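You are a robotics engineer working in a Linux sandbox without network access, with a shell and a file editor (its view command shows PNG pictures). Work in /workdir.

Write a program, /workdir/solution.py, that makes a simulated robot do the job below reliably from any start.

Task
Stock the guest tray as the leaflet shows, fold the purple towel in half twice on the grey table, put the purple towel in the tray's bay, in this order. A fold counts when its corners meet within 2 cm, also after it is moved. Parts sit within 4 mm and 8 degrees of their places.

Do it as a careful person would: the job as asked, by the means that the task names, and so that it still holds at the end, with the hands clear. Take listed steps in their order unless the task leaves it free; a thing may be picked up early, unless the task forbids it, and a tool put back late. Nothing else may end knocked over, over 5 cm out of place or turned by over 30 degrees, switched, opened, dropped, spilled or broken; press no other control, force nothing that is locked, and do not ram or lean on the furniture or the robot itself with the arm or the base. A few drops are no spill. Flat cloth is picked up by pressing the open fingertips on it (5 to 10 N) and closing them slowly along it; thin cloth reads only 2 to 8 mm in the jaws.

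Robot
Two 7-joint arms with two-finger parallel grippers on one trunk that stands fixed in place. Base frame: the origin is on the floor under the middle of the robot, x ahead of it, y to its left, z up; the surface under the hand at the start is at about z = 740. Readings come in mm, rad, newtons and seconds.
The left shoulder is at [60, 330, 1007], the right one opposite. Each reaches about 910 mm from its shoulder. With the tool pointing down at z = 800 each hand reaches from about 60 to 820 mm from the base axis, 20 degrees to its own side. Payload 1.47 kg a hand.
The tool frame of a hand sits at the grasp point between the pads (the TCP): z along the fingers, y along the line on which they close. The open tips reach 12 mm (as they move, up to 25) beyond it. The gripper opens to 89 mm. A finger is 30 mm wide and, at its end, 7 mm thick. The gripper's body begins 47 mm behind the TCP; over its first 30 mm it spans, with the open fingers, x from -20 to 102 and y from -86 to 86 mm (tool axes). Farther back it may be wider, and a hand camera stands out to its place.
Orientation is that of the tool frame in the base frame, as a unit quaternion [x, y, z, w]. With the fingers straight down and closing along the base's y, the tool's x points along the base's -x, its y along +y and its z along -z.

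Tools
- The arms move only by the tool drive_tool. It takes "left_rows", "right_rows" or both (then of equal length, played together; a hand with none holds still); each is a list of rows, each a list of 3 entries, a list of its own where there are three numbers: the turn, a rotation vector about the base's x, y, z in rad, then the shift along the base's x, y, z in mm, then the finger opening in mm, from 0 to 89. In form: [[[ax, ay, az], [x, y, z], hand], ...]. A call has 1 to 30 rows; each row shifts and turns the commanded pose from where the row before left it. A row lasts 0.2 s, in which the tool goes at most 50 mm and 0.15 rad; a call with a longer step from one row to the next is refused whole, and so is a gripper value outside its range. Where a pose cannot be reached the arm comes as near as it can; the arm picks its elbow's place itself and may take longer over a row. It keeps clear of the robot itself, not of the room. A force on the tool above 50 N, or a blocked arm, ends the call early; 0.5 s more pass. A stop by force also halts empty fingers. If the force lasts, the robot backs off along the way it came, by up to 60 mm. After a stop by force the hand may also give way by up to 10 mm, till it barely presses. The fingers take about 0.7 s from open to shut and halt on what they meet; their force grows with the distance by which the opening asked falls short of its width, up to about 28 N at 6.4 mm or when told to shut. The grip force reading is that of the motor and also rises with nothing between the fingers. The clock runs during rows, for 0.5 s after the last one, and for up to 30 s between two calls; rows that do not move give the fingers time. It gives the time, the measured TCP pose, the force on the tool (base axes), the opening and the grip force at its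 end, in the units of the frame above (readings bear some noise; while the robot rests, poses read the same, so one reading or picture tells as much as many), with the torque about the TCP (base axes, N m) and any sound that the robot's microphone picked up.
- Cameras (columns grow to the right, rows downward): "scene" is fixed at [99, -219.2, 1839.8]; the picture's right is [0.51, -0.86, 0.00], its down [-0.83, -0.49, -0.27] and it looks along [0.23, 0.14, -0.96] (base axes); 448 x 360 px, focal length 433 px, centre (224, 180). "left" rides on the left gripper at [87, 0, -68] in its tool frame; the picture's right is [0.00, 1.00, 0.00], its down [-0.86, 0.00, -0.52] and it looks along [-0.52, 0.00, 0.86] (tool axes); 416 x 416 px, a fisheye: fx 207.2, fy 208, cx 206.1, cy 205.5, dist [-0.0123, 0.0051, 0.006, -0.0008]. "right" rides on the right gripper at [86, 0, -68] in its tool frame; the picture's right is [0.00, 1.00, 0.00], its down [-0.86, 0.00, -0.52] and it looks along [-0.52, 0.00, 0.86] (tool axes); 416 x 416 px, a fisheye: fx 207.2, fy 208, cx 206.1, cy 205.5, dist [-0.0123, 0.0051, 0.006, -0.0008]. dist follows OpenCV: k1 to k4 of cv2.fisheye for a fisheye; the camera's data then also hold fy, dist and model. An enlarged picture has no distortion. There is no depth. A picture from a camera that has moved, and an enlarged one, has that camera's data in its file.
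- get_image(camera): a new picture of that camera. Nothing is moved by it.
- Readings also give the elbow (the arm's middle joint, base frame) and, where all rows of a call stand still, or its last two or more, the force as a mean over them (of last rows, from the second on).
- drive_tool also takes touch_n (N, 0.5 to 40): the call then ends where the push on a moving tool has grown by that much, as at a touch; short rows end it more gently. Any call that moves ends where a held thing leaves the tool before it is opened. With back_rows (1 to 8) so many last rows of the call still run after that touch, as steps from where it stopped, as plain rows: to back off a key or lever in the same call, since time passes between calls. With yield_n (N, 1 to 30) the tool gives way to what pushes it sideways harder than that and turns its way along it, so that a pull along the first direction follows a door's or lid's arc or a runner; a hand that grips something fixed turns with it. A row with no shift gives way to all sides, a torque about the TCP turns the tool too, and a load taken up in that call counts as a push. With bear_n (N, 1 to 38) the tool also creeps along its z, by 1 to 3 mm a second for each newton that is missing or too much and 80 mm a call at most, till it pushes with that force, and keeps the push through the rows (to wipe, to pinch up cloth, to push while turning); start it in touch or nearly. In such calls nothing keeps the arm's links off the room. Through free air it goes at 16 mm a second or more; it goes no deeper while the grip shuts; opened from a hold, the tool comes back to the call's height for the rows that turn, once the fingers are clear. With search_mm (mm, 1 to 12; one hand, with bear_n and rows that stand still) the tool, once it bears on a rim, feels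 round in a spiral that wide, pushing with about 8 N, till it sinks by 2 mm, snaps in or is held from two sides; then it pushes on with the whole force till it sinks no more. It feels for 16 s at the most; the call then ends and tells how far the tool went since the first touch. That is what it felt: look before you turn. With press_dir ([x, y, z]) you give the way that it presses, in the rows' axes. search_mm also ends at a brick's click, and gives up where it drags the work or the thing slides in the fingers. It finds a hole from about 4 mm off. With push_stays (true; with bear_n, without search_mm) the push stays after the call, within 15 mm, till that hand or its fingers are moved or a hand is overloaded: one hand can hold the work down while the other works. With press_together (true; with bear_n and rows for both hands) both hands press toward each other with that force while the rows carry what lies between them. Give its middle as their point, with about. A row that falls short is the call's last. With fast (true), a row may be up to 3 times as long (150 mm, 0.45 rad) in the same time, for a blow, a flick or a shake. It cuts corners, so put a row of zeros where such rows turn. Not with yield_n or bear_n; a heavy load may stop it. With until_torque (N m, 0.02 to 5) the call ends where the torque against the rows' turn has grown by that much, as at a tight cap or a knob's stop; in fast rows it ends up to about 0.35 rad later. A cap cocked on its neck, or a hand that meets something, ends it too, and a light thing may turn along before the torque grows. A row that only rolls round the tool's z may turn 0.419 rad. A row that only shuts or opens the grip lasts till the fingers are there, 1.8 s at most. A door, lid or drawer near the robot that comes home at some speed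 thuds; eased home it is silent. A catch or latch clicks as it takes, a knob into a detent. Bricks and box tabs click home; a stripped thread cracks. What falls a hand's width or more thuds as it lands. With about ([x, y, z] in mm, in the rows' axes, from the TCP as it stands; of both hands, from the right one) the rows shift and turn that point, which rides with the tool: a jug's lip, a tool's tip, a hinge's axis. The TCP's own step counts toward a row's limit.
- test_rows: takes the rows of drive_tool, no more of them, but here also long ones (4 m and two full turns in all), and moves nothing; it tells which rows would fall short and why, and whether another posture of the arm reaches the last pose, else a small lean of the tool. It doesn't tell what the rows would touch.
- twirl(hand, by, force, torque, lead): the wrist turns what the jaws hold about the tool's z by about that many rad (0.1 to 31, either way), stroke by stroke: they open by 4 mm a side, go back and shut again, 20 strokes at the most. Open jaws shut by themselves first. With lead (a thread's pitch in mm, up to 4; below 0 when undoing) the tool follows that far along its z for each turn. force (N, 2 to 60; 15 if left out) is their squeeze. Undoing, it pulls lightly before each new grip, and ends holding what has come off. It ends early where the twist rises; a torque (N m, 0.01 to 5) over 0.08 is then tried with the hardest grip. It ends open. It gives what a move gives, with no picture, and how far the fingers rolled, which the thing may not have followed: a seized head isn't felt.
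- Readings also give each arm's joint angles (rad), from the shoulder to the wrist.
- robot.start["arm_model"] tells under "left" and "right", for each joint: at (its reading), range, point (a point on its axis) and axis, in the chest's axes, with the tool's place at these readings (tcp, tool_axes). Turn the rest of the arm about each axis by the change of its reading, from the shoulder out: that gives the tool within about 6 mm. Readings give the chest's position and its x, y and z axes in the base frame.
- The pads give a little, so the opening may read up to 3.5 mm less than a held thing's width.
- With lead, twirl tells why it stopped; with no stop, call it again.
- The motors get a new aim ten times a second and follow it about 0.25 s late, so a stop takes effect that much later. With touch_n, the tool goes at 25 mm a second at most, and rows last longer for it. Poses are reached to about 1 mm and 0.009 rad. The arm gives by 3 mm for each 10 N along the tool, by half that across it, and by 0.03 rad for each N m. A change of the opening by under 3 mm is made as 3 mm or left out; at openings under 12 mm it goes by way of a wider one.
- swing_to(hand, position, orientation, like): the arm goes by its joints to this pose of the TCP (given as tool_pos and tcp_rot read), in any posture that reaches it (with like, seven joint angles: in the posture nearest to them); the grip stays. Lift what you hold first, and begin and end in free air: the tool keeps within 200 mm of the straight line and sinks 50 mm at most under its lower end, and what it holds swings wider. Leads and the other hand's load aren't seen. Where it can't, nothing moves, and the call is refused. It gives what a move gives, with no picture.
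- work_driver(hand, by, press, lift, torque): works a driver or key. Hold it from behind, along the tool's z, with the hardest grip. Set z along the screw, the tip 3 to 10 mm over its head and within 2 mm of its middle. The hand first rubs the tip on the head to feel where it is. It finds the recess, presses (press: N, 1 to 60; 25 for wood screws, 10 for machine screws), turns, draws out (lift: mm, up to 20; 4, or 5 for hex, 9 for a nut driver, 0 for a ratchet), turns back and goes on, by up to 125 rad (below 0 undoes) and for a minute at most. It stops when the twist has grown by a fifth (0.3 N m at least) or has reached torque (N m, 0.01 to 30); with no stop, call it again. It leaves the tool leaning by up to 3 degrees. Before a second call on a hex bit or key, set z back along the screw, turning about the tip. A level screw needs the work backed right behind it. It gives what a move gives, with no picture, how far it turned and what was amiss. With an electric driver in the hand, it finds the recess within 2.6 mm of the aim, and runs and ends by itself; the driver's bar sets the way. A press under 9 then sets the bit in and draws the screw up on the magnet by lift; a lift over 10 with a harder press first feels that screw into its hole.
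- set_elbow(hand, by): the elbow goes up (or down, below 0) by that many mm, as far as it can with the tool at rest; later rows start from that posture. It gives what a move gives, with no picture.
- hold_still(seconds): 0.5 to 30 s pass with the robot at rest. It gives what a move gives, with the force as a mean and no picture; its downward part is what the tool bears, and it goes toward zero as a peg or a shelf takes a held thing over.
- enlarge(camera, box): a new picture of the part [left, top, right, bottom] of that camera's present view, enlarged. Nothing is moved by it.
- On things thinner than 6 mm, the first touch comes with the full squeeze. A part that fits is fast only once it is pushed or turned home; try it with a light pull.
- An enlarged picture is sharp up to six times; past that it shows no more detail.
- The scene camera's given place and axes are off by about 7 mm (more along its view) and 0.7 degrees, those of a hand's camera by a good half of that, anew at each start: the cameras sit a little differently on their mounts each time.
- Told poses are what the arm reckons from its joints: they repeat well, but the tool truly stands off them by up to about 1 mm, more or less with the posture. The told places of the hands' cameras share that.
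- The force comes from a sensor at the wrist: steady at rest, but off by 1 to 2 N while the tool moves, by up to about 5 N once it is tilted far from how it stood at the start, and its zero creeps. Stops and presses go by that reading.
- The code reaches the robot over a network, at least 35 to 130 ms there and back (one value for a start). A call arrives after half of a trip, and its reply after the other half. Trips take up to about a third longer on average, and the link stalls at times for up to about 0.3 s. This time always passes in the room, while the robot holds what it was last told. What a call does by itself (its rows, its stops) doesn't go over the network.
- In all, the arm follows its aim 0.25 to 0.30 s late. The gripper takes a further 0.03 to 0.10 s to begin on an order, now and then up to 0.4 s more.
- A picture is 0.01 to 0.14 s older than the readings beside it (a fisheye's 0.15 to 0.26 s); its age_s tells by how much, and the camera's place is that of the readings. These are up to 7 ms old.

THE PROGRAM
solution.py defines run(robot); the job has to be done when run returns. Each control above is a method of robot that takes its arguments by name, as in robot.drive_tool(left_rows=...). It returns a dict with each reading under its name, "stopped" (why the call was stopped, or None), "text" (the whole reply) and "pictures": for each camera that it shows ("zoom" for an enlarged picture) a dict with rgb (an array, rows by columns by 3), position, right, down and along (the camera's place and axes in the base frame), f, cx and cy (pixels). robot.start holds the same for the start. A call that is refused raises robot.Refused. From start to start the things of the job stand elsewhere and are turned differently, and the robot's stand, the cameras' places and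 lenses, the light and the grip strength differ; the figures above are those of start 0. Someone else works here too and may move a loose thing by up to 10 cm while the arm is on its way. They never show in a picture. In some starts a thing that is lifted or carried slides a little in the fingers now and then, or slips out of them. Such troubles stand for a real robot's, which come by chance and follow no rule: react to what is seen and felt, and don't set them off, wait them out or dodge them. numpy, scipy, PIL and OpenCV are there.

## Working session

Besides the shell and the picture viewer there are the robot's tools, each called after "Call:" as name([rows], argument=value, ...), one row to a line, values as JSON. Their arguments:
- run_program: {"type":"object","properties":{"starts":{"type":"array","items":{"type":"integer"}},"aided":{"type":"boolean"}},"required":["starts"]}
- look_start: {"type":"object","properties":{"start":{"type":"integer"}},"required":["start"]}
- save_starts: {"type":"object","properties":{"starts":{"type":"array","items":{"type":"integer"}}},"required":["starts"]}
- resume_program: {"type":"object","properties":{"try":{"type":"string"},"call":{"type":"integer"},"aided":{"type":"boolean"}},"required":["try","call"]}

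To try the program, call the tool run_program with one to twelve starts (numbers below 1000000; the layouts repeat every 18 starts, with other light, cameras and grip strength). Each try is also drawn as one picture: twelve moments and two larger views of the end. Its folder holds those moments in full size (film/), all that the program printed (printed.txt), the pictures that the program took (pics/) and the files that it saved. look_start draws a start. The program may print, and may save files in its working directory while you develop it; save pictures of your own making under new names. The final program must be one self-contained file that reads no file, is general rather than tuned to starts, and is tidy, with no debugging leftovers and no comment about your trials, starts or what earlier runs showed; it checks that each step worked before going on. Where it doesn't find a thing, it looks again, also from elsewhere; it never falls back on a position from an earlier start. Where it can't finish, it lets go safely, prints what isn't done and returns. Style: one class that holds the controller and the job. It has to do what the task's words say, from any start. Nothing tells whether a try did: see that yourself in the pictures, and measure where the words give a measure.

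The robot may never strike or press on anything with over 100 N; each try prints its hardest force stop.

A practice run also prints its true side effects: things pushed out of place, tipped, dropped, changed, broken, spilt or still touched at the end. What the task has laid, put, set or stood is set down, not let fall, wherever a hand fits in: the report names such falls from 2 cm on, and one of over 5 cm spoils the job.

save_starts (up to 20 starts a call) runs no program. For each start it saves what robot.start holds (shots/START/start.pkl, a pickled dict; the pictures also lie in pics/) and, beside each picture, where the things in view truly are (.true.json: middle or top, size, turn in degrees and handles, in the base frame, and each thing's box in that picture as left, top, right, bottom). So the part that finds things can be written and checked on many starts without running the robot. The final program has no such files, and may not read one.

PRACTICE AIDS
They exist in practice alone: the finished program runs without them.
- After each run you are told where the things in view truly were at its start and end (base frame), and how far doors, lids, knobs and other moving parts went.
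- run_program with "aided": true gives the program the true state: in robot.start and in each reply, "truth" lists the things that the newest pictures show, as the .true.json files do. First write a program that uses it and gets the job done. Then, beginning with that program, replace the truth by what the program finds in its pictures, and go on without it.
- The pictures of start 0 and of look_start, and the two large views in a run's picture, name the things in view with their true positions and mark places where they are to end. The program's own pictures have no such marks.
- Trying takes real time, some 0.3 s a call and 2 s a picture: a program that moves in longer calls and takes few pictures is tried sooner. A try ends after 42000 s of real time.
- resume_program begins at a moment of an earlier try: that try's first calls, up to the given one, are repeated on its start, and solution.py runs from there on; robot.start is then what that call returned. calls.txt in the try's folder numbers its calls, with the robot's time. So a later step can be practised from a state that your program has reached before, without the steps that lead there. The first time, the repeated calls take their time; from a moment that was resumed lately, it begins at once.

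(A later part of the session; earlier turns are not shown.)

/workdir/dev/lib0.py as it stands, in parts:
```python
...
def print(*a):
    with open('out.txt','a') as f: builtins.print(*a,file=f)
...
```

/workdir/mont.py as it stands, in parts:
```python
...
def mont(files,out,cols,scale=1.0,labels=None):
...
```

View /workdir/v/a.png

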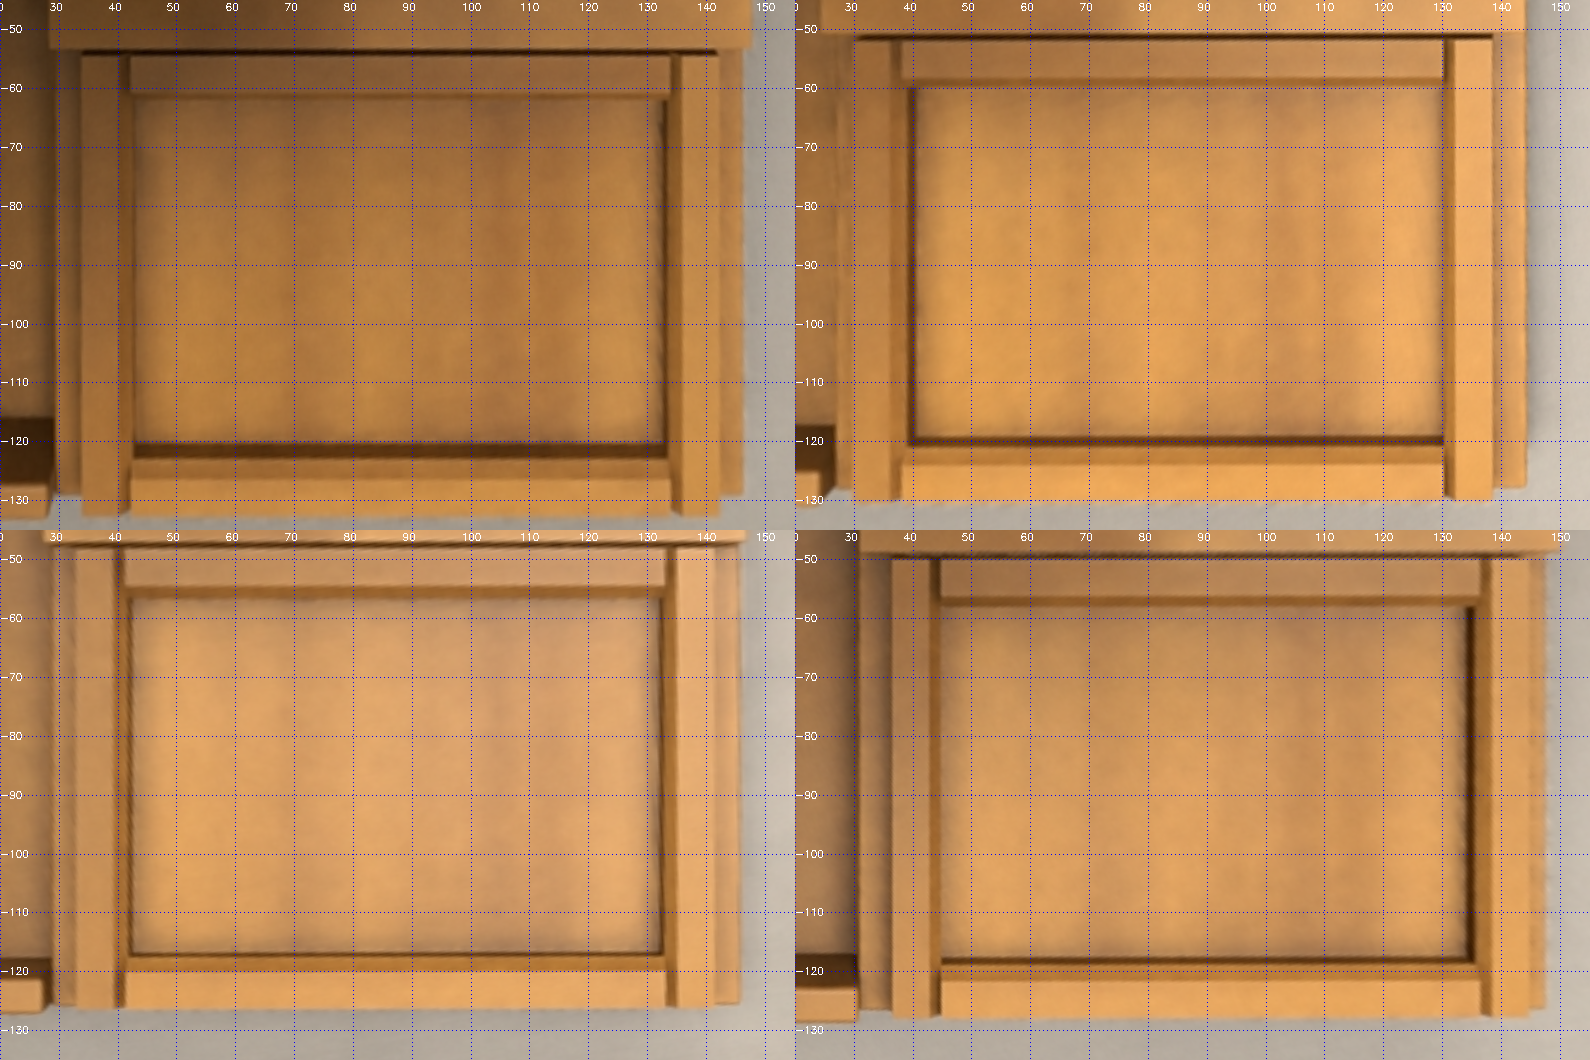

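```bash
cd /workdir; ls; ls dev; cat dev/lib0.py; cat dev/cl.py
```

```text
dev
mont.py
pics
runs
shots
show.sh
solution.py
start0
v
cal0.npy
cl.py
e1.py
e10.py
e2.py
e3.py
e4.py
e5.py
e6.py
e7.py
e8.py
e9.py
lib0.py
m2.py
meas.py
import numpy as np, pickle, time
from scipy.spatial.transform import Rotation as Rot
from PIL import Image
R0=np.diag([-1.,1,-1])
def down(yaw,pitch=0,roll=0):
    return Rot.from_euler('z',yaw).as_matrix()@R0@Rot.from_euler('y',pitch).as_matrix()@Rot.from_euler('x',roll).as_matrix()
class B:
    def __init__(s,robot):
        s.r=robot; s.st=dict(robot.start); s.op={h:min(89,s.st[h+'_gripper_width']+0.2) for h in('left','right')}; s.n=0; s.log=[]
    def up(s,r):
        s.st.update(r)
        if r.get('stopped'): print('STOP',r['stopped'])
        return r
    def pos(s,h): return np.array(s.st[h+'_tool_pos'],float)
    def rot(s,h): return Rot.from_quat(s.st[h+'_tcp_rot']).as_matrix()
    def rows(s,h,way,n=None,v=45,w=0.14):
        p,R=s.pos(h),s.rot(h); out=[]
        for k,(q,Q,o) in enumerate(way):
            q=p if q is None else np.array(q,float); Q=R if Q is None else Q
            if o is not None: s.op[h]=o
            rv=Rot.from_matrix(Q@R.T).as_rotvec()
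            m=n[k] if n else max(1,int(np.ceil(max(np.linalg.norm(q-p)/v,np.linalg.norm(rv)/w))))
            out+=[[list(rv/m),list((q-p)/m),float(s.op[h])]]*m; p,R=q,Q
        return out
    def play(s,rows,**k):
        n=len(next(iter(rows.values())))
        for i in range(0,n,30):
            r=s.up(s.r.drive_tool(**{h+'_rows':v[i:i+30] for h,v in rows.items()},**k))
            if r['stopped']: break
        return r
    def go(s,h,p=None,R=None,o=None,v=45,**k): return s.play({h:s.rows(h,[(p,R,o)],v=v)},**k)
    def both(s,ways,v=45,**k):
        n=None
        for h,w in ways.items():
            p,R=s.pos(h),s.rot(h); m=[]
            for q,Q,o in w:
                q=p if q is None else np.array(q,float); Q=R if Q is None else Q
                m.append(max(1,int(np.ceil(max(np.linalg.norm(q-p)/v,np.linalg.norm(Rot.from_matrix(Q@R.T).as_rotvec())/0.14))))); p,R=q,Q
            n=m if n is None else list(np.maximum(n,m))
        return s.play({h:s.rows(h,w,n=[int(x) for x in n]) for h,w in ways.items()},**k)
    def pic(s,c,box=None,tag=''):
        r=s.r.get_image(camera=c) if box is None else s.r.enlarge(camera=c,box=[int(b) for b in box])
        p=dict(next(iter(r['pictures'].values())))
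        p['truth']=r.get('truth'); p['cam']=c; p['tag']=tag
        for h in('left','right'): p[h+'_T']=(s.pos(h),s.rot(h),s.st[h+'_gripper_width'])
        s.log.append(p); Image.fromarray(p['rgb']).save(f'p{s.n:02d}_{tag}.png'); s.n+=1
        pickle.dump(s.log,open('log.pkl','wb')); return p
    def px(s,h,X):
        c=np.array([87,0,-68.]); al=np.array([-0.5185,0,0.8551]); ri=np.array([0,1.,0]); dn=np.cross(al,ri)
        d=(np.atleast_2d(X)-s.pos(h))@s.rot(h)-c; x,y,z=d@ri,d@dn,d@al
        r=np.hypot(x,y)+1e-9; t=np.arctan2(r,z); return np.c_[206+207*t*x/r,205.5+208*t*y/r]
    def zoom(s,h,X,rad,tag=''):
        X=np.array(X,float); u=s.px(h,[X+[a*rad,b*rad,0] for a,b in((1,0),(-1,0),(0,1),(0,-1))])
        lo,hi=u.min(0),u.max(0); c=(lo+hi)/2; e=(hi-lo).max()/2
        return s.pic(h,np.clip([c[0]-e,c[1]-e,c[0]+e,c[1]+e],0,416),tag)
    def truth(s,name,p=None):
        T=(p or s.st)['truth']; T=T['things'] if isinstance(T,dict) else T
        return next((t for t in T if t['name']==name),None)
    def say(s,h,t=''): print(t,h,s.st['clock'],s.pos(h),'F',s.st[h+'_ft_force'],'w',s.st[h+'_gripper_width'],s.st[h+'_grip_force'])
def tip(o): return float(np.interp(o,[0,15,28,44,56,70,89],[24.6,25.2,25.1,23.7,22,18.8,12.5]))
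def corners(b):
    r=b.r.get_image(camera='scene'); t=b.truth('purple towel',r)
    print('towel',None if t is None else (np.array(t['own_corners']).astype(int).tolist(),t['top_z'],t['lies_open']))
    return None if t is None else np.array(t['own_corners'])
def pinch(b,hs,o,force=7,n=12):
    b.play({h:[[[0,0,0],[0,0,-2],o]]*12 for h in hs},touch_n=2) if len(hs)==1 else None
    rows=[[[0,0,0],[0,0,0],o]]*5+[[[0,0,0],[0,0,0],float(x)] for x in np.linspace(o,0,n+1)[1:]]+[[[0,0,0],[0,0,0],0]]*3
    r=b.play({h:rows for h in hs},bear_n=force)
    for h in hs: b.op[h]=0; b.say(h,'pinched')
import builtins
def print(*a):
    with open('out.txt','a') as f: builtins.print(*a,file=f)
np.set_printoptions(precision=0,suppress=True)
Z=np.array([0,0,1.])
def unit(v): v=np.array(v,float); return v/np.linalg.norm(v)
def flat(v): return unit([v[0],v[1],0])
def facing(d,yaw0):
    a=np.arctan2(d[1],d[0])-np.pi/2
    return a+np.pi*np.round((yaw0-a)/np.pi)
def look(b):
    for c in ('scene','right','left'):
        t=b.truth('purple towel',b.r.get_image(camera=c))
        if t: return np.array(t['own_corners']),t
def stack(b,tag):
    c,t=look(b); m=np.array(t['centre']); g=m-c.mean(0)
    an=np.arctan2(g[1],g[0])+np.arctan2(61,86); a=np.array([np.cos(an),np.sin(an),0]); l=np.cross(Z,a); D=c[:,None]-c[None]
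    print('%-7s'%tag,' '.join('%3d,%3d,%2d'%((x-c[0])@a,(x-c[0])@l,x[2]-740) for x in c[[0,3,2,1]]),'top %d'%(t['top_z']-740),'SPREAD %.0f'%np.linalg.norm(D[...,:2],axis=2).max(),'at',c[0][:2],'%.0f deg'%np.degrees(an))
    return c,a,l,m
def leaned(d,lam,yaw0):
    return Rot.from_rotvec(np.cross(d,Z)*lam).as_matrix()@down(facing(d,yaw0))
def tcp(inner,d,lam,o):
    z=d*np.sin(lam)-Z*np.cos(lam); y=d*np.cos(lam)+Z*np.sin(lam)
    return inner-y*o/2-z*tip(o)
def innertip(b,h,d):
    R=b.rot(h); y=R[:,1]*np.sign(R[:,1]@d); o=b.st[h+'_gripper_width']
    return b.pos(h)+R[:,2]*tip(o)+y*o/2
def tips(b,h): return b.pos(h)+b.rot(h)[:,2]*25
def sweep(d,lam,os,z=None):
    P=[tcp(Z*(0 if z is None else z(o)),d,lam,o) for o in os]
    return [[[0,0,0],list(q-p),float(o)] for p,q,o in zip(P,P[1:],os[1:])]
def pinch(b,E,d,Y,dist,lam,top,shut,F=7):
    o=min(89,(dist+10)/np.cos(lam)); z=max(top+3,746+o*np.sin(lam))
    P={h:np.r_[(E[h]+d*dist)[:2],z] for h in E}
    b.both({h:[(tcp(P[h]+Z*60,d,lam,o),leaned(d,lam,Y[h]),o)] for h in E})
    b.both({h:[(tcp(P[h],d,lam,o),None,o)] for h in E},v=25)
    b.play({h:[[[0,0,0],[0,0,0],o]]*7+sweep(d,lam,np.linspace(o,shut,9))+[[[0,0,0],[0,0,0],0]]*2 for h in E},bear_n=F)
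    for h in E: b.op[h]=0; print('  pinch w',b.st[h+'_gripper_width'],b.st[h+'_grip_force'],innertip(b,h,d)-P[h]*[1,1,0])
def release(b,hs,d,lam,o,floor):
    rows={}
    for h in hs:
        zi=innertip(b,h,d)[2]; w=b.st[h+'_gripper_width']
        rows[h]=sweep(d,lam,np.linspace(w,o,7),lambda x:max(0,floor+(x+7)*np.sin(lam)-zi) if x>w else 0); b.op[h]=o
    b.play(rows); b.both({h:[(b.pos(h)+Z*25,None,None),(b.pos(h)+Z*90,None,None)] for h in hs},v=25)
def arc(b,ends,d,Y,l0,l1,height,t0=0,t1=1,n=10,S=None):
    ways={}; S=S or {h:tips(b,h) for h in ends}
    for h,e in ends.items():
        s=S[h]; w=[]
        for t in np.linspace(0,1,n+1)[1:]:
            if not t0+1e-6<t<=t1+1e-6: continue
            Q=leaned(d,l0+(-l1-l0)*t,Y[h])
            p=s+(e-s)*(1-np.cos(np.pi*t))/2+[0,0,height*np.sin(np.pi*t)]
            w.append((p-Q[:,2]*25,Q,None))
        ways[h]=w
    b.both(ways,v=30)
    if t1==1: print('  tip err',[tips(b,h)-ends[h] for h in ends])
    return S
def home(b,h,p,yaw,q7):
    b.up(b.r.swing_to(hand=h,position=list(map(float,p)),orientation=list(Rot.from_matrix(down(yaw)).as_quat()),like=[0.5,-0.2,-0.2,2.1,0,1.2,q7]))
KEYS=[97.2, -17.2, 237.0, 71.3, 112.6, 23.9, 118.0, 49.9, 170.1, 5.2, 111.5]
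def folds(b,lean1=0.1,H1=95,g1=35,s2=75,g2=48,lean2=0.4,H2=70,over=8,sh=8,ax=0):
    Y={'left':1.5*np.pi,'right':-1.5*np.pi}
    home(b,'left',[430,195,1000],Y['left'],1.9); home(b,'right',[430,-195,1000],Y['right'],1.9)
    c,_=look(b); a=flat(c[2]+c[3]-c[0]-c[1]); l=np.cross(Z,a)
    P={'left':c[0]+a*70-l*40,'right':c[1]+a*70+l*40}
    b.both({h:[(np.r_[P[h][:2],860],None,20),(np.r_[P[h][:2],747+25],None,None)] for h in P})
    b.play({h:[[[0,0,0],[0,0,0],20]]*4+[[[0,0,0],[-8,-8,0],20]]*3 for h in P},bear_n=4)
    b.both({h:[(b.pos(h)+[0,0,80],None,None)] for h in P})
    c,_=look(b); a=flat(c[2]+c[3]-c[0]-c[1]); l=np.cross(Z,a)
    pinch(b,{'left':c[3]-l*25,'right':c[2]+l*25},-a,Y,g1,0,746,7)
    c,_=look(b); z=757
    E=lambda c:{'left':np.r_[(c[0]-l*(25-sh)+a*(g1+8))[:2],z],'right':np.r_[(c[1]+l*(25+sh)+a*(g1+8))[:2],z]}
    S=arc(b,E(c),-a,Y,0,lean1,H1,0,0.7); c,_=look(b); arc(b,E(c),-a,Y,0,lean1,H1,0.7,1,S=S)
    release(b,Y,a,lean1,g1+12,747)
    print('  q',np.array([b.st[h+'_joint angles'] for h in Y]).round(1).tolist())
    b.both({h:[(b.pos(h)+[80,0,40],down(Y[h]),None)] for h in Y})
    b.both({'left':[([450,380,1000],down(Y['left']),None)],'right':[([380,-200,900],down(-np.pi),50)]})
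    c,t=look(b); print('FOLD1',np.array([(c[3]-c[0])@a,(c[3]-c[0])@l,c[3][2]-740]),np.array([(c[2]-c[1])@a,(c[2]-c[1])@l,c[2][2]-740]),'top',t['top_z']-740,c[0]); b.pic('right',[56,80,356,380],'fold1')
    h='right'; Y={h:-np.pi}; l=flat(c[0]-c[1]); a=np.cross(l,Z)
    pinch(b,{h:c[1]+a*s2},l,Y,g2,0.1,754,9)
    c,_=look(b)
    E=lambda c:{h:np.r_[(c[0]+a*(s2+ax)-l*(g2-over))[:2],770]}
    S=arc(b,E(c),l,Y,0.1,lean2,H2,0,0.7); c,_=look(b); arc(b,E(c),l,Y,0.1,lean2,H2,0.7,1,S=S)
    release(b,Y,-l,lean2,g2+20,754)
    b.go(h,np.r_[(c[0]+a*60-l*60)[:2],880],down(-np.pi)); b.pic(h,[56,80,356,380],'fold2')
    return stack(b,'FOLD2')
def carry(b,S,s,dist,lam,lam2,drag,tag,dx=0):
    c,a,l,m=S; h='right'; d=l; e=m+a*(s-86)-l*59; Y={h:-np.pi}; L=122-dist; Lb=L+22
    pinch(b,{h:e},d,Y,dist,lam,769,18); p=tips(b,h)
    def W(u,z,ln):
        R=leaned(d,ln,Y[h]); return (p+d*u+Z*z-R[:,2]*25,R,None)
    b.both({h:[W(L*0.2,L*0.6,lam),W(L*0.7,Lb+5,(lam+lam2)/2),W(L*0.9,Lb+35,lam2)]},v=20); print('  w',b.st[h+'_gripper_width']); b.pic(h,[56,80,356,380],tag+'lift')
    p=p+a*dx
    b.both({h:[W(L+drag+10,Lb+30,lam2),W(L+drag+5,Lb+12,lam2),W(0.55*L+drag*0.6,0.72*Lb,lam2),W(0.2*L+drag*0.3,0.35*Lb,(lam+lam2)/2),W(0,3,lam)]},v=20)
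    release(b,Y,d,lam,min(89,(dist+14)/np.cos(lam)),742)
    b.go(h,np.r_[m[:2],880],down(-np.pi)); b.pic(h,[56,80,356,380],tag+'end')
    return stack(b,tag)
```

```bash
cd /workdir; cat dev/meas.py; cat dev/m2.py; cat dev/e10.py; cat mont.py; cat show.sh; ls runs; ls runs/003_start0 runs/003_start0/pics | head -60
```

```text
import pickle,numpy as np,cv2
from scipy.optimize import least_squares
from scipy.spatial.transform import Rotation as Rot
L=pickle.load(open('../runs/003_start0/log.pkl','rb'))
def cam(p,c=np.zeros(6)):
    R=np.array([p['right'],p['down'],p['along']],float).T
    u,_,v=np.linalg.svd(R); R=u@v
    return R@Rot.from_rotvec(c[3:]/100).as_matrix(),np.array(p['position'])+R@c[:3]
def proj(p,X,c=np.zeros(6)):
    R,t=cam(p,c); d=(X-t)@R
    if p.get('model'):
        r=np.hypot(d[...,0],d[...,1])+1e-9; th=np.arctan2(r,d[...,2]); k=p['dist']; s=th*(1+k[0]*th**2+k[1]*th**4+k[2]*th**6+k[3]*th**8)/r
    else: s=1/d[...,2]
    return np.stack([p['cx']+p['f']*s*d[...,0],p['cy']+p.get('fy',p['f'])*s*d[...,1]],-1)
def rect(p,c,o,yaw,z,ex,ey,res):
    u,v=np.meshgrid(np.arange(ex[0],ex[1],res),np.arange(ey[1],ey[0],-res)); a=np.radians(yaw)
    X=np.stack([o[0]+u*np.cos(a)-v*np.sin(a),o[1]+u*np.sin(a)+v*np.cos(a),0*u+z],-1); m=(proj(p,X,c)-0.5).astype('f4')
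    return cv2.remap(p['rgb'],m[...,0],m[...,1],cv2.INTER_LINEAR),u,v
if __name__=='__main__':
    print({k:v for k,v in L[0].items() if k not in('rgb','truth','left_T','right_T')}); print({k:v for k,v in L[1].items() if k not in('rgb','truth','left_T','right_T')})
    T=L[0]['truth']; T=T['things'] if isinstance(T,dict) else T
    print([t for t in T if 'tray' in t['name']])
    T=L[20]['truth']; T=T['things'] if isinstance(T,dict) else T
    print([(t['name'],t.get('centre'),t.get('yaw')) for t in T])
from meas import *
# ring centres by ellipse fits on colour masks, then bundle
obs=[]
for i in (1,6,11,16):
    p=L[i]; hsv=cv2.cvtColor(cv2.GaussianBlur(p['rgb'],(0,0),0.8),cv2.COLOR_RGB2HSV).astype(int); H,S,V=hsv[...,0]*2,hsv[...,1],hsv[...,2]
    for k,m in enumerate((((H>330)|(H<12))&(V>170),(H>43)&(H<70)&(V>170),(H>72)&(H<160)&(S>50))):
        cs,_=cv2.findContours(m.astype('u1'),cv2.RETR_EXTERNAL,cv2.CHAIN_APPROX_NONE); c=max(cs,key=cv2.contourArea)[:,0]+0.5
        obs.append((i,k,c[::4]))
def back(p,uv,z,c):
    R,t=cam(p,c); d=np.c_[(uv[:,0]-p['cx'])/p['f'],(uv[:,1]-p['cy'])/p['f'],np.ones(len(uv))]@R.T
    return t+d*((z-t[2])/d[:,2])[:,None]
def res(x):
    return np.concatenate([(np.linalg.norm(back(L[i],c,765.3,x[:6])[:,:2]-x[6+2*k:8+2*k],axis=1)-x[12+k])*260/(cam(L[i],x[:6])[1][2]-765) for i,k,c in obs]+[x[:3]*0.1,x[3:6]*0.5])
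x0=np.r_[np.zeros(6),np.concatenate([back(L[1],obs[k][2],765,np.zeros(6))[:,:2].mean(0) for k in range(3)]),21,21,21]
r=least_squares(res,x0,loss='soft_l1',f_scale=0.3); np.set_printoptions(precision=2,suppress=True); print(r.x,np.std(r.fun))
a=np.radians(82); Q=np.array([[np.cos(a),np.sin(a)],[-np.sin(a),np.cos(a)]]); print((r.x[6:12].reshape(3,2)-[435,-358])@Q.T)
c=r.x[:6]; np.save('cal0.npy',c)
def grid(im,u,v,step=10):
    im=im.copy()
    for x in np.arange(np.ceil(u.min()/step)*step,u.max(),step):
        j=np.argmin(abs(u[0]-x)); im[::4,j]=(0,0,255); cv2.putText(im,'%d'%x,(int(j)-10,10),0,0.33,(255,255,255))
    for y in np.arange(np.ceil(v.min()/step)*step,v.max(),step):
        j=np.argmin(abs(v[:,0]-y)); im[j,::4]=(0,0,255); cv2.putText(im,'%d'%y,(0,int(j)+3),0,0.33,(255,255,255))
    return im
ims=[]
for I in ((2,7),(12,17)):
    A=[rect(L[i],c,(435,-358),82,752,(20,155),(-135,-45),0.17) for i in I]
    ims.append(np.hstack([grid(*a) for a in A]))
print([L[i]['position'] for i in (2,7,12,17)],[(L[i]['position'][:2]-[435,-358])@Q.T for i in (2,7,12,17)])
cv2.imwrite('../v/a.png',np.vstack(ims)[...,::-1])
def run(robot):
    b=B(robot); k=KEYS.index(round(float(b.st['pictures']['scene']['position'][0]),1)); t0=time.time()
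    F=[{},dict(lean1=0),dict(s2=86),dict(s2=60),dict(lean2=0.2),dict(g2=42),dict(g2=56),dict(H2=85),dict(sh=5),dict(sh=0),dict(ax=5)][k]
    C=[(55,50,0.3,0.3,15),(55,58,0.25,0.25,15),(55,68,0.2,0.2,15),(55,58,0.25,0.7,15),(40,58,0.25,0.25,15),(40,58,0.25,0.7,15),(70,58,0.25,0.25,15),(70,58,0.25,0.7,15),(86,58,0.25,0.5,15),(55,58,0.25,0.5,35),(25,58,0.25,0.5,15)][k]
    print(F,C)
    S=folds(b,**F)
    for tag in 'ABC': S=carry(b,S,*C,tag,dx=45*(tag=='A'))
    print('t',int(time.time()-t0))
import sys,cv2,numpy as np
def mont(files,out,cols,scale=1.0,labels=None):
    ims=[cv2.imread(f) if isinstance(f,str) else f for f in files]
    ims=[cv2.resize(i,None,fx=scale,fy=scale,interpolation=cv2.INTER_CUBIC if scale>1 else cv2.INTER_AREA) for i in ims]
    h=max(i.shape[0] for i in ims);w=max(i.shape[1] for i in ims)
    rows=(len(ims)+cols-1)//cols
    M=np.zeros((rows*h,cols*w,3),np.uint8)
    for k,i in enumerate(ims):
        r,c=divmod(k,cols);M[r*h:r*h+i.shape[0],c*w:c*w+i.shape[1]]=i
        if labels: cv2.putText(M,str(labels[k]),(c*w+4,r*h+16),0,0.5,(0,255,255),1)
    cv2.imwrite(out,M)
if __name__=='__main__':
    import os
    mont(sys.argv[4:],sys.argv[1],int(sys.argv[2]),float(sys.argv[3]),[os.path.basename(f)[:-4] for f in sys.argv[4:]])
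N=$(ls /workdir/runs | tail -1 | cut -c1-3); for d in $(ls -d /workdir/runs/${N}_start* | sort -t t -k3 -n); do echo "== ${d##*start}"; sed 's/  pinch w \([0-9.]*\).*/\1/; s/^  w //; s/array//g' $d/out.txt | grep -v -E "tip err \[\(\[[ .,01-]*\]\)(, \(\[[ .,01-]*\]\))?\]" | awk '{ if (length($0)<6) printf "%s ",$0; else print }'; done
002_start0
003_start0
004_start2
005_start17
007_start17
007_start35
007_start71
007_start89
008_start107
008_start125
008_start17
008_start35
008_start71
008_start89
010_start107
010_start125
010_start143
010_start161
010_start17
010_start179
010_start197
010_start35
010_start53
010_start71
010_start89
011_start2
012_start17
013_start17
014_start17
015_start35
016_start107
016_start125
016_start143
016_start161
016_start17
016_start179
016_start197
016_start35
016_start53
016_start71
016_start89
017_start107
017_start125
017_start143
017_start161
017_start17
017_start179
017_start197
017_start35
017_start53
017_start71
017_start89
runs/003_start0:
calls.txt
film
film.png
log.pkl
p00_full.png
p01_rings.png
p02_recess.png
p03_mughole.png
p04_tray.png
p05_full.png
p06_rings.png
p07_recess.png
p08_mughole.png
p09_tray.png
p10_full.png
p11_rings.png
p12_recess.png
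p13_mughole.png
p14_tray.png
p15_full.png
p16_rings.png
p17_recess.png
p18_mughole.png
p19_tray.png
p20_full.png
p21_dish.png
p22_rack.png
p23_soap.png
p24_mug.png
p25_green.png
p26_full.png
p27_dish.png
p28_rack.png
p29_soap.png
p30_mug.png
p31_green.png
p32_full.png
p33_dish.png
p34_rack.png
p35_soap.png
p36_mug.png
p37_green.png
pics
printed.txt
solution.py

runs/003_start0/pics:
000_left.json
000_left.png
000_right.json
000_right.png
000_scene.json
000_scene.png
002_right.json
002_right.png
003_zoom.json
003_zoom.png
004_zoom.json
004_zoom.png
```

```bash
cd /workdir; python3 mont.py v/a.png 4 1 runs/003_start0/p2[0-5]*.png runs/003_start0/p00* runs/003_start0/p04*; python3 - <<'E'
import json
d=json.load(open('shots/0/pics/000_scene.true.json')) if __import__('os').path.exists('shots/0/pics/000_scene.true.json') else None
print(json.dumps(d)[:3000])
E
ls shots/0/pics; cat runs/003_start0/printed.txt | tail -20
```

```text
{"time_s": 0.0, "things": [{"name": "bamboo guest tray", "centre": [435.0, -358.0, 752.0], "size": [290.0, 250.0, 25.0], "yaw": 82.0, "tilt": 0, "foot_top_z": [740.0, 765.0], "box": [262, 140, 413, 286]}, {"name": "white soap dish", "centre": [317.0, 407.0, 758.0], "size": [85.0, 56.0, 18.0], "yaw": -135.0, "tilt": 0, "foot_top_z": [749.0, 767.0], "box": [51, 88, 78, 122]}, {"name": "bamboo soap rack", "centre": [438.0, 376.0, 753.0], "size": [70.0, 44.0, 9.0], "yaw": -111.0, "tilt": 0, "foot_top_z": [749.0, 758.0], "box": [86, 63, 114, 90]}, {"name": "orange guest soap", "centre": [297.0, 317.0, 762.0], "size": [62.0, 40.0, 26.0], "yaw": -6.0, "tilt": 0, "foot_top_z": [749.0, 775.0], "box": [74, 114, 100, 139]}, {"name": "blue tooth mug", "centre": [398.0, 227.0, 790.0], "size": [57.0, 56.0, 82.0], "yaw": -92.0, "tilt": 0, "foot_top_z": [749.0,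 831.0], "box": [120, 91, 146, 122]}, {"name": "green guest bottle", "centre": [308.0, 241.0, 790.0], "size": [28.0, 28.0, 82.0], "yaw": -2.0, "tilt": 0, "foot_top_z": [749.0, 831.0], "box": [102, 123, 120, 143]}, {"name": "pink guest bottle", "centre": [328.0, 195.0, 790.0], "size": [28.0, 28.0, 82.0], "yaw": 175.0, "tilt": 0, "foot_top_z": [749.0, 831.0], "box": [122, 125, 138, 145]}, {"name": "yellow guest bottle", "centre": [390.0, 157.0, 790.0], "size": [28.0, 28.0, 82.0], "yaw": -2.0, "tilt": 0, "foot_top_z": [749.0, 831.0], "box": [148, 113, 162, 133]}, {"name": "purple towel", "centre": [426.0, 20.0, 743.0], "corners": [[592.0, -106.0, 743.0], [603.0, 136.0, 744.0], [256.0, 148.0, 754.0], [248.0, -98.0, 743.0]], "top_z": 755.0, "own_corners": [[256.0, 148.0, 754.0], [248.0, -98.0, 743.0], [592.0, -106.0, 743.0], [603.0, 136.0, 744.0]], "lies_open": 1.0, "box": [132, 72, 279, 222]}, {"name": "grey table", "top": [645.0, -20.0, 740.0], "size": [1260.0, 830.0], "yaw": -90.0}, {"name": "tray's bay", "top": [428.0, -412.0, 747.0], "size": [168.0, 236.0], "yaw": 82.0}, {"name": "guest tray leaflet", "centre": [712.0, -111.0, 873.0], "size": [420.0, 193.0, 265.0], "yaw": -90.0, "tilt": 0, "foot_top_z": [740.0, 1005.0], "box": [219, 0, 415, 147]}, {"name": "toiletries board", "centre": [355.0, 289.0, 744.0], "size": [300.0, 170.0, 9.0], "yaw": -92.0, "tilt": 0, "foot_top_z": [740.0, 749.0], "box": [47, 66, 171, 169]}]}
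000_left.json
000_left.png
000_left.true.json
000_right.json
000_right.png
000_right.true.json
000_scene.json
000_scene.png
000_scene.true.json
<class 'list'>
 right 1.4 [ 465.7 -274.2  958.2] F [0.1, 0.1, 0.3] w 88.8 0.1
 right 6.1 [ 447.5 -293.3  958.6] F [-0.1, -0.1, 0.3] w 88.8 0.1
 right 10.8 [ 426.5 -273.4  958.4] F [-0.3, -0.1, 0.1] w 88.8 0.0
 right 15.1 [ 440.4 -255.9  958.8] F [0.1, 0.0, -0.1] w 88.8 0.1
 left 18.3 [369.6 300.2 953.4] F [0.4, 0.3, 0.2] w 88.8 0.1
 left 23.3 [351.  319.3 953.7] F [0.1, 0.0, 0.0] w 88.8 0.2
 left 28.3 [330.6 300.5 953.7] F [0.0, 0.1, 0.7] w 88.8 0.1
```

View /workdir/v/a.png

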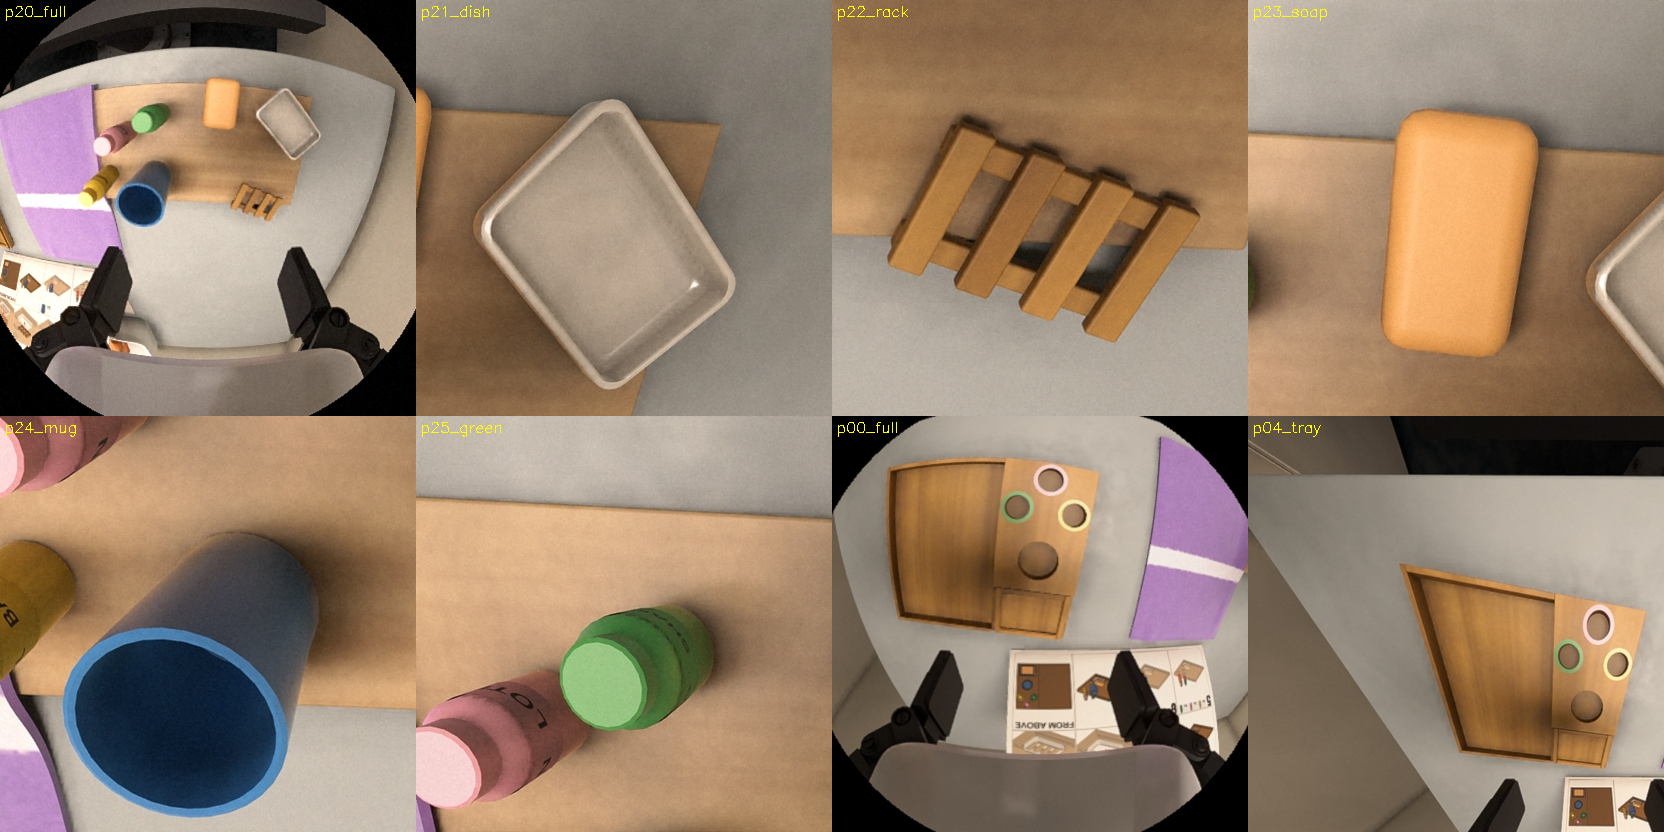

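View /workdir/start0/pics/000_scene.png

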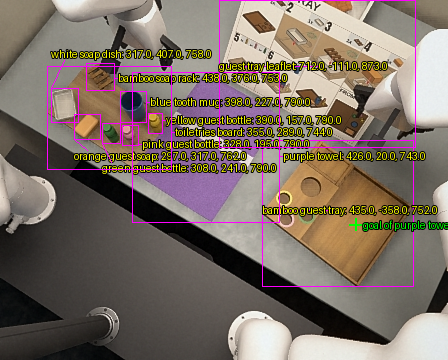

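```bash
cd /workdir/dev; cat > lay.py <<'E'
import json,numpy as np,cv2,sys
sys.path.insert(0,'..')
from mont import mont
def things(n):
    T={}
    for c in ('scene','left','right'):
        for t in json.load(open(f'../shots/{n}/pics/000_{c}.true.json'))['things']: T.setdefault(t['name'],t)
    return T
COL={'dish':(255,255,255),'rack':(30,90,160),'guest soap':(0,150,255),'mug':(255,100,0),'green':(0,200,0),'pink':(200,150,255),'yellow':(0,255,255),'guest tray':(40,110,170),'board':(90,130,160),'bay':(20,60,100)}
if __name__=='__main__':
    ims=[]
    for n in range(18):
        im=np.full((260,520,3),70,'u1'); P=lambda p:np.int32(np.c_[(620-p[:,1])*0.4,(780-p[:,0])*0.4])
        T=things(n)
        def box(t,c,fill=True):
            a=np.radians(t['yaw']); s=t['size']; Q=np.array([[np.cos(a),np.sin(a)],[-np.sin(a),np.cos(a)]])
            p=np.array([[1,1],[1,-1],[-1,-1],[-1,1]])*np.array(s[:2])/2@Q+np.array(t.get('centre',t.get('top')))[:2]
            cv2.fillPoly(im,[P(p)],c)
        box(T['grey table'],(130,130,130)); box(T['guest tray leaflet'],(220,220,220)); box(T['toiletries board'],COL['board']); box(T['bamboo guest tray'],COL['guest tray']); box(T["tray's bay"],COL['bay'])
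        cv2.fillPoly(im,[P(np.array(T['purple towel']['corners']))],(200,100,160))
        s=''
        for k in ('dish','rack','guest soap','mug','green','pink','yellow'):
            t=next((t for m,t in T.items() if k in m),None)
            if t is None: s+=' no-'+k; continue
            box(t,COL[k]); 
            if t['tilt']>3: s+=' %s:%d'%(k[-5:],t['tilt'])
        cv2.putText(im,s,(30,250),0,0.45,(255,255,255)); ims.append(im)
    mont(ims,'../v/a.png',3,1,list(range(18)))
E
python3 lay.py
```

```text
Traceback (most recent call last):
  File "/workdir/dev/lay.py", line 19, in <module>
    box(T['grey table'],(130,130,130)); box(T['guest tray leaflet'],(220,220,220)); box(T['toiletries board'],COL['board']); box(T['bamboo guest tray'],COL['guest tray']); box(T["tray's bay"],COL['bay'])
                                            ~^^^^^^^^^^^^^^^^^^^^^^
KeyError: 'guest tray leaflet'
```

View /workdir/v/a.png

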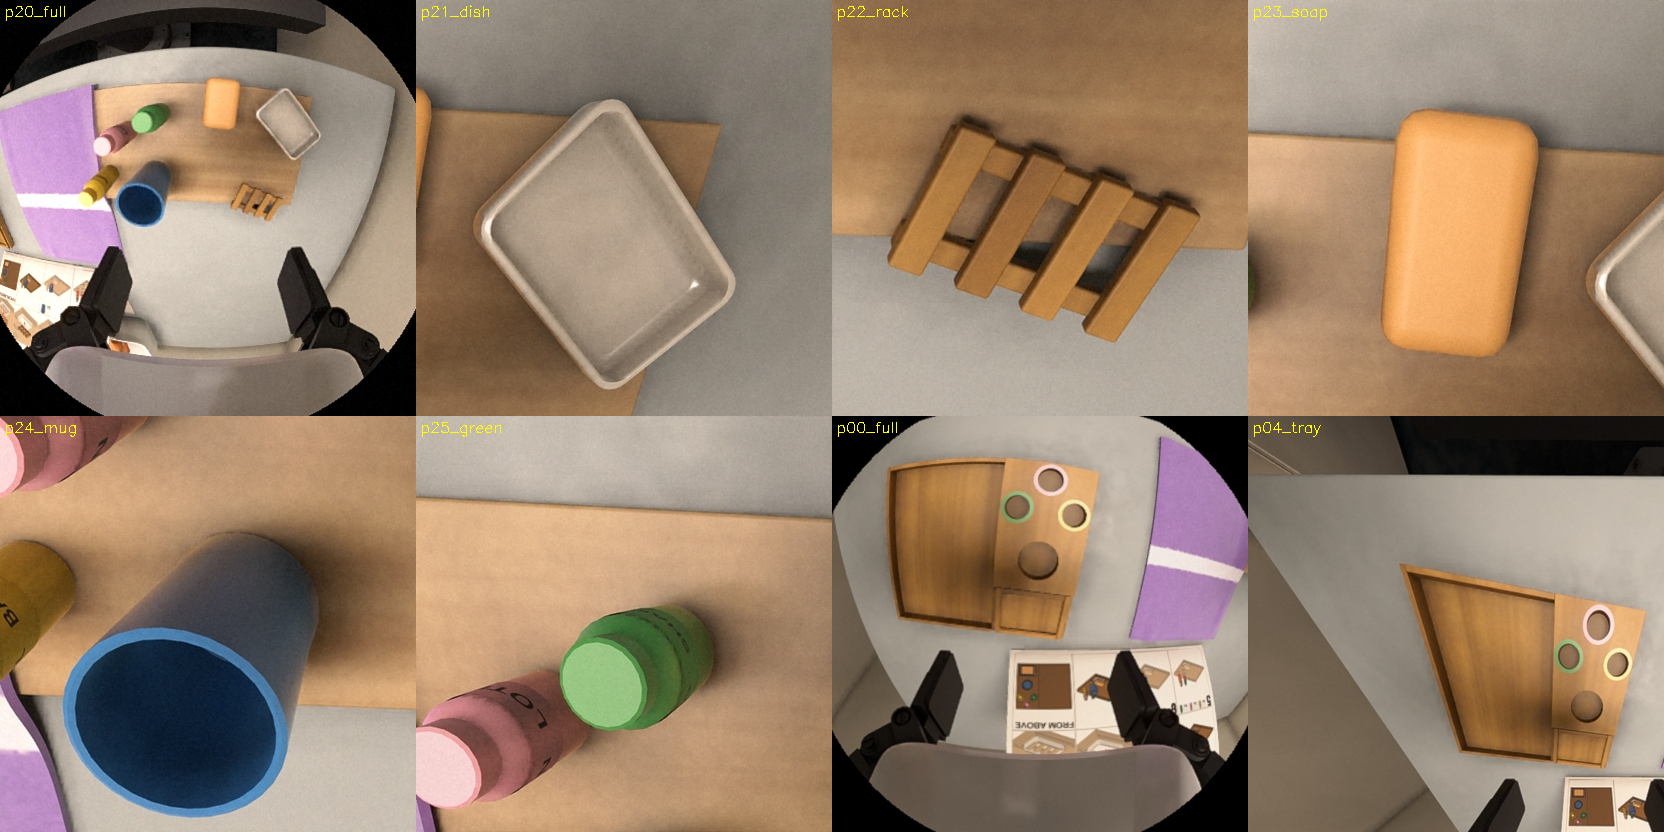

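```bash
cd /workdir/dev; sed -i "s/        box(T\['grey table'\],(130,130,130)); .*/        for k,c in (('grey table',(130,130,130)),('guest tray leaflet',(220,220,220)),('toiletries board',COL['board']),('bamboo guest tray',COL['guest tray']),(\"tray's bay\",COL['bay'])):\n            if k in T: box(T[k],c)/" lay.py; python3 lay.py
```

```text
(no output)
```

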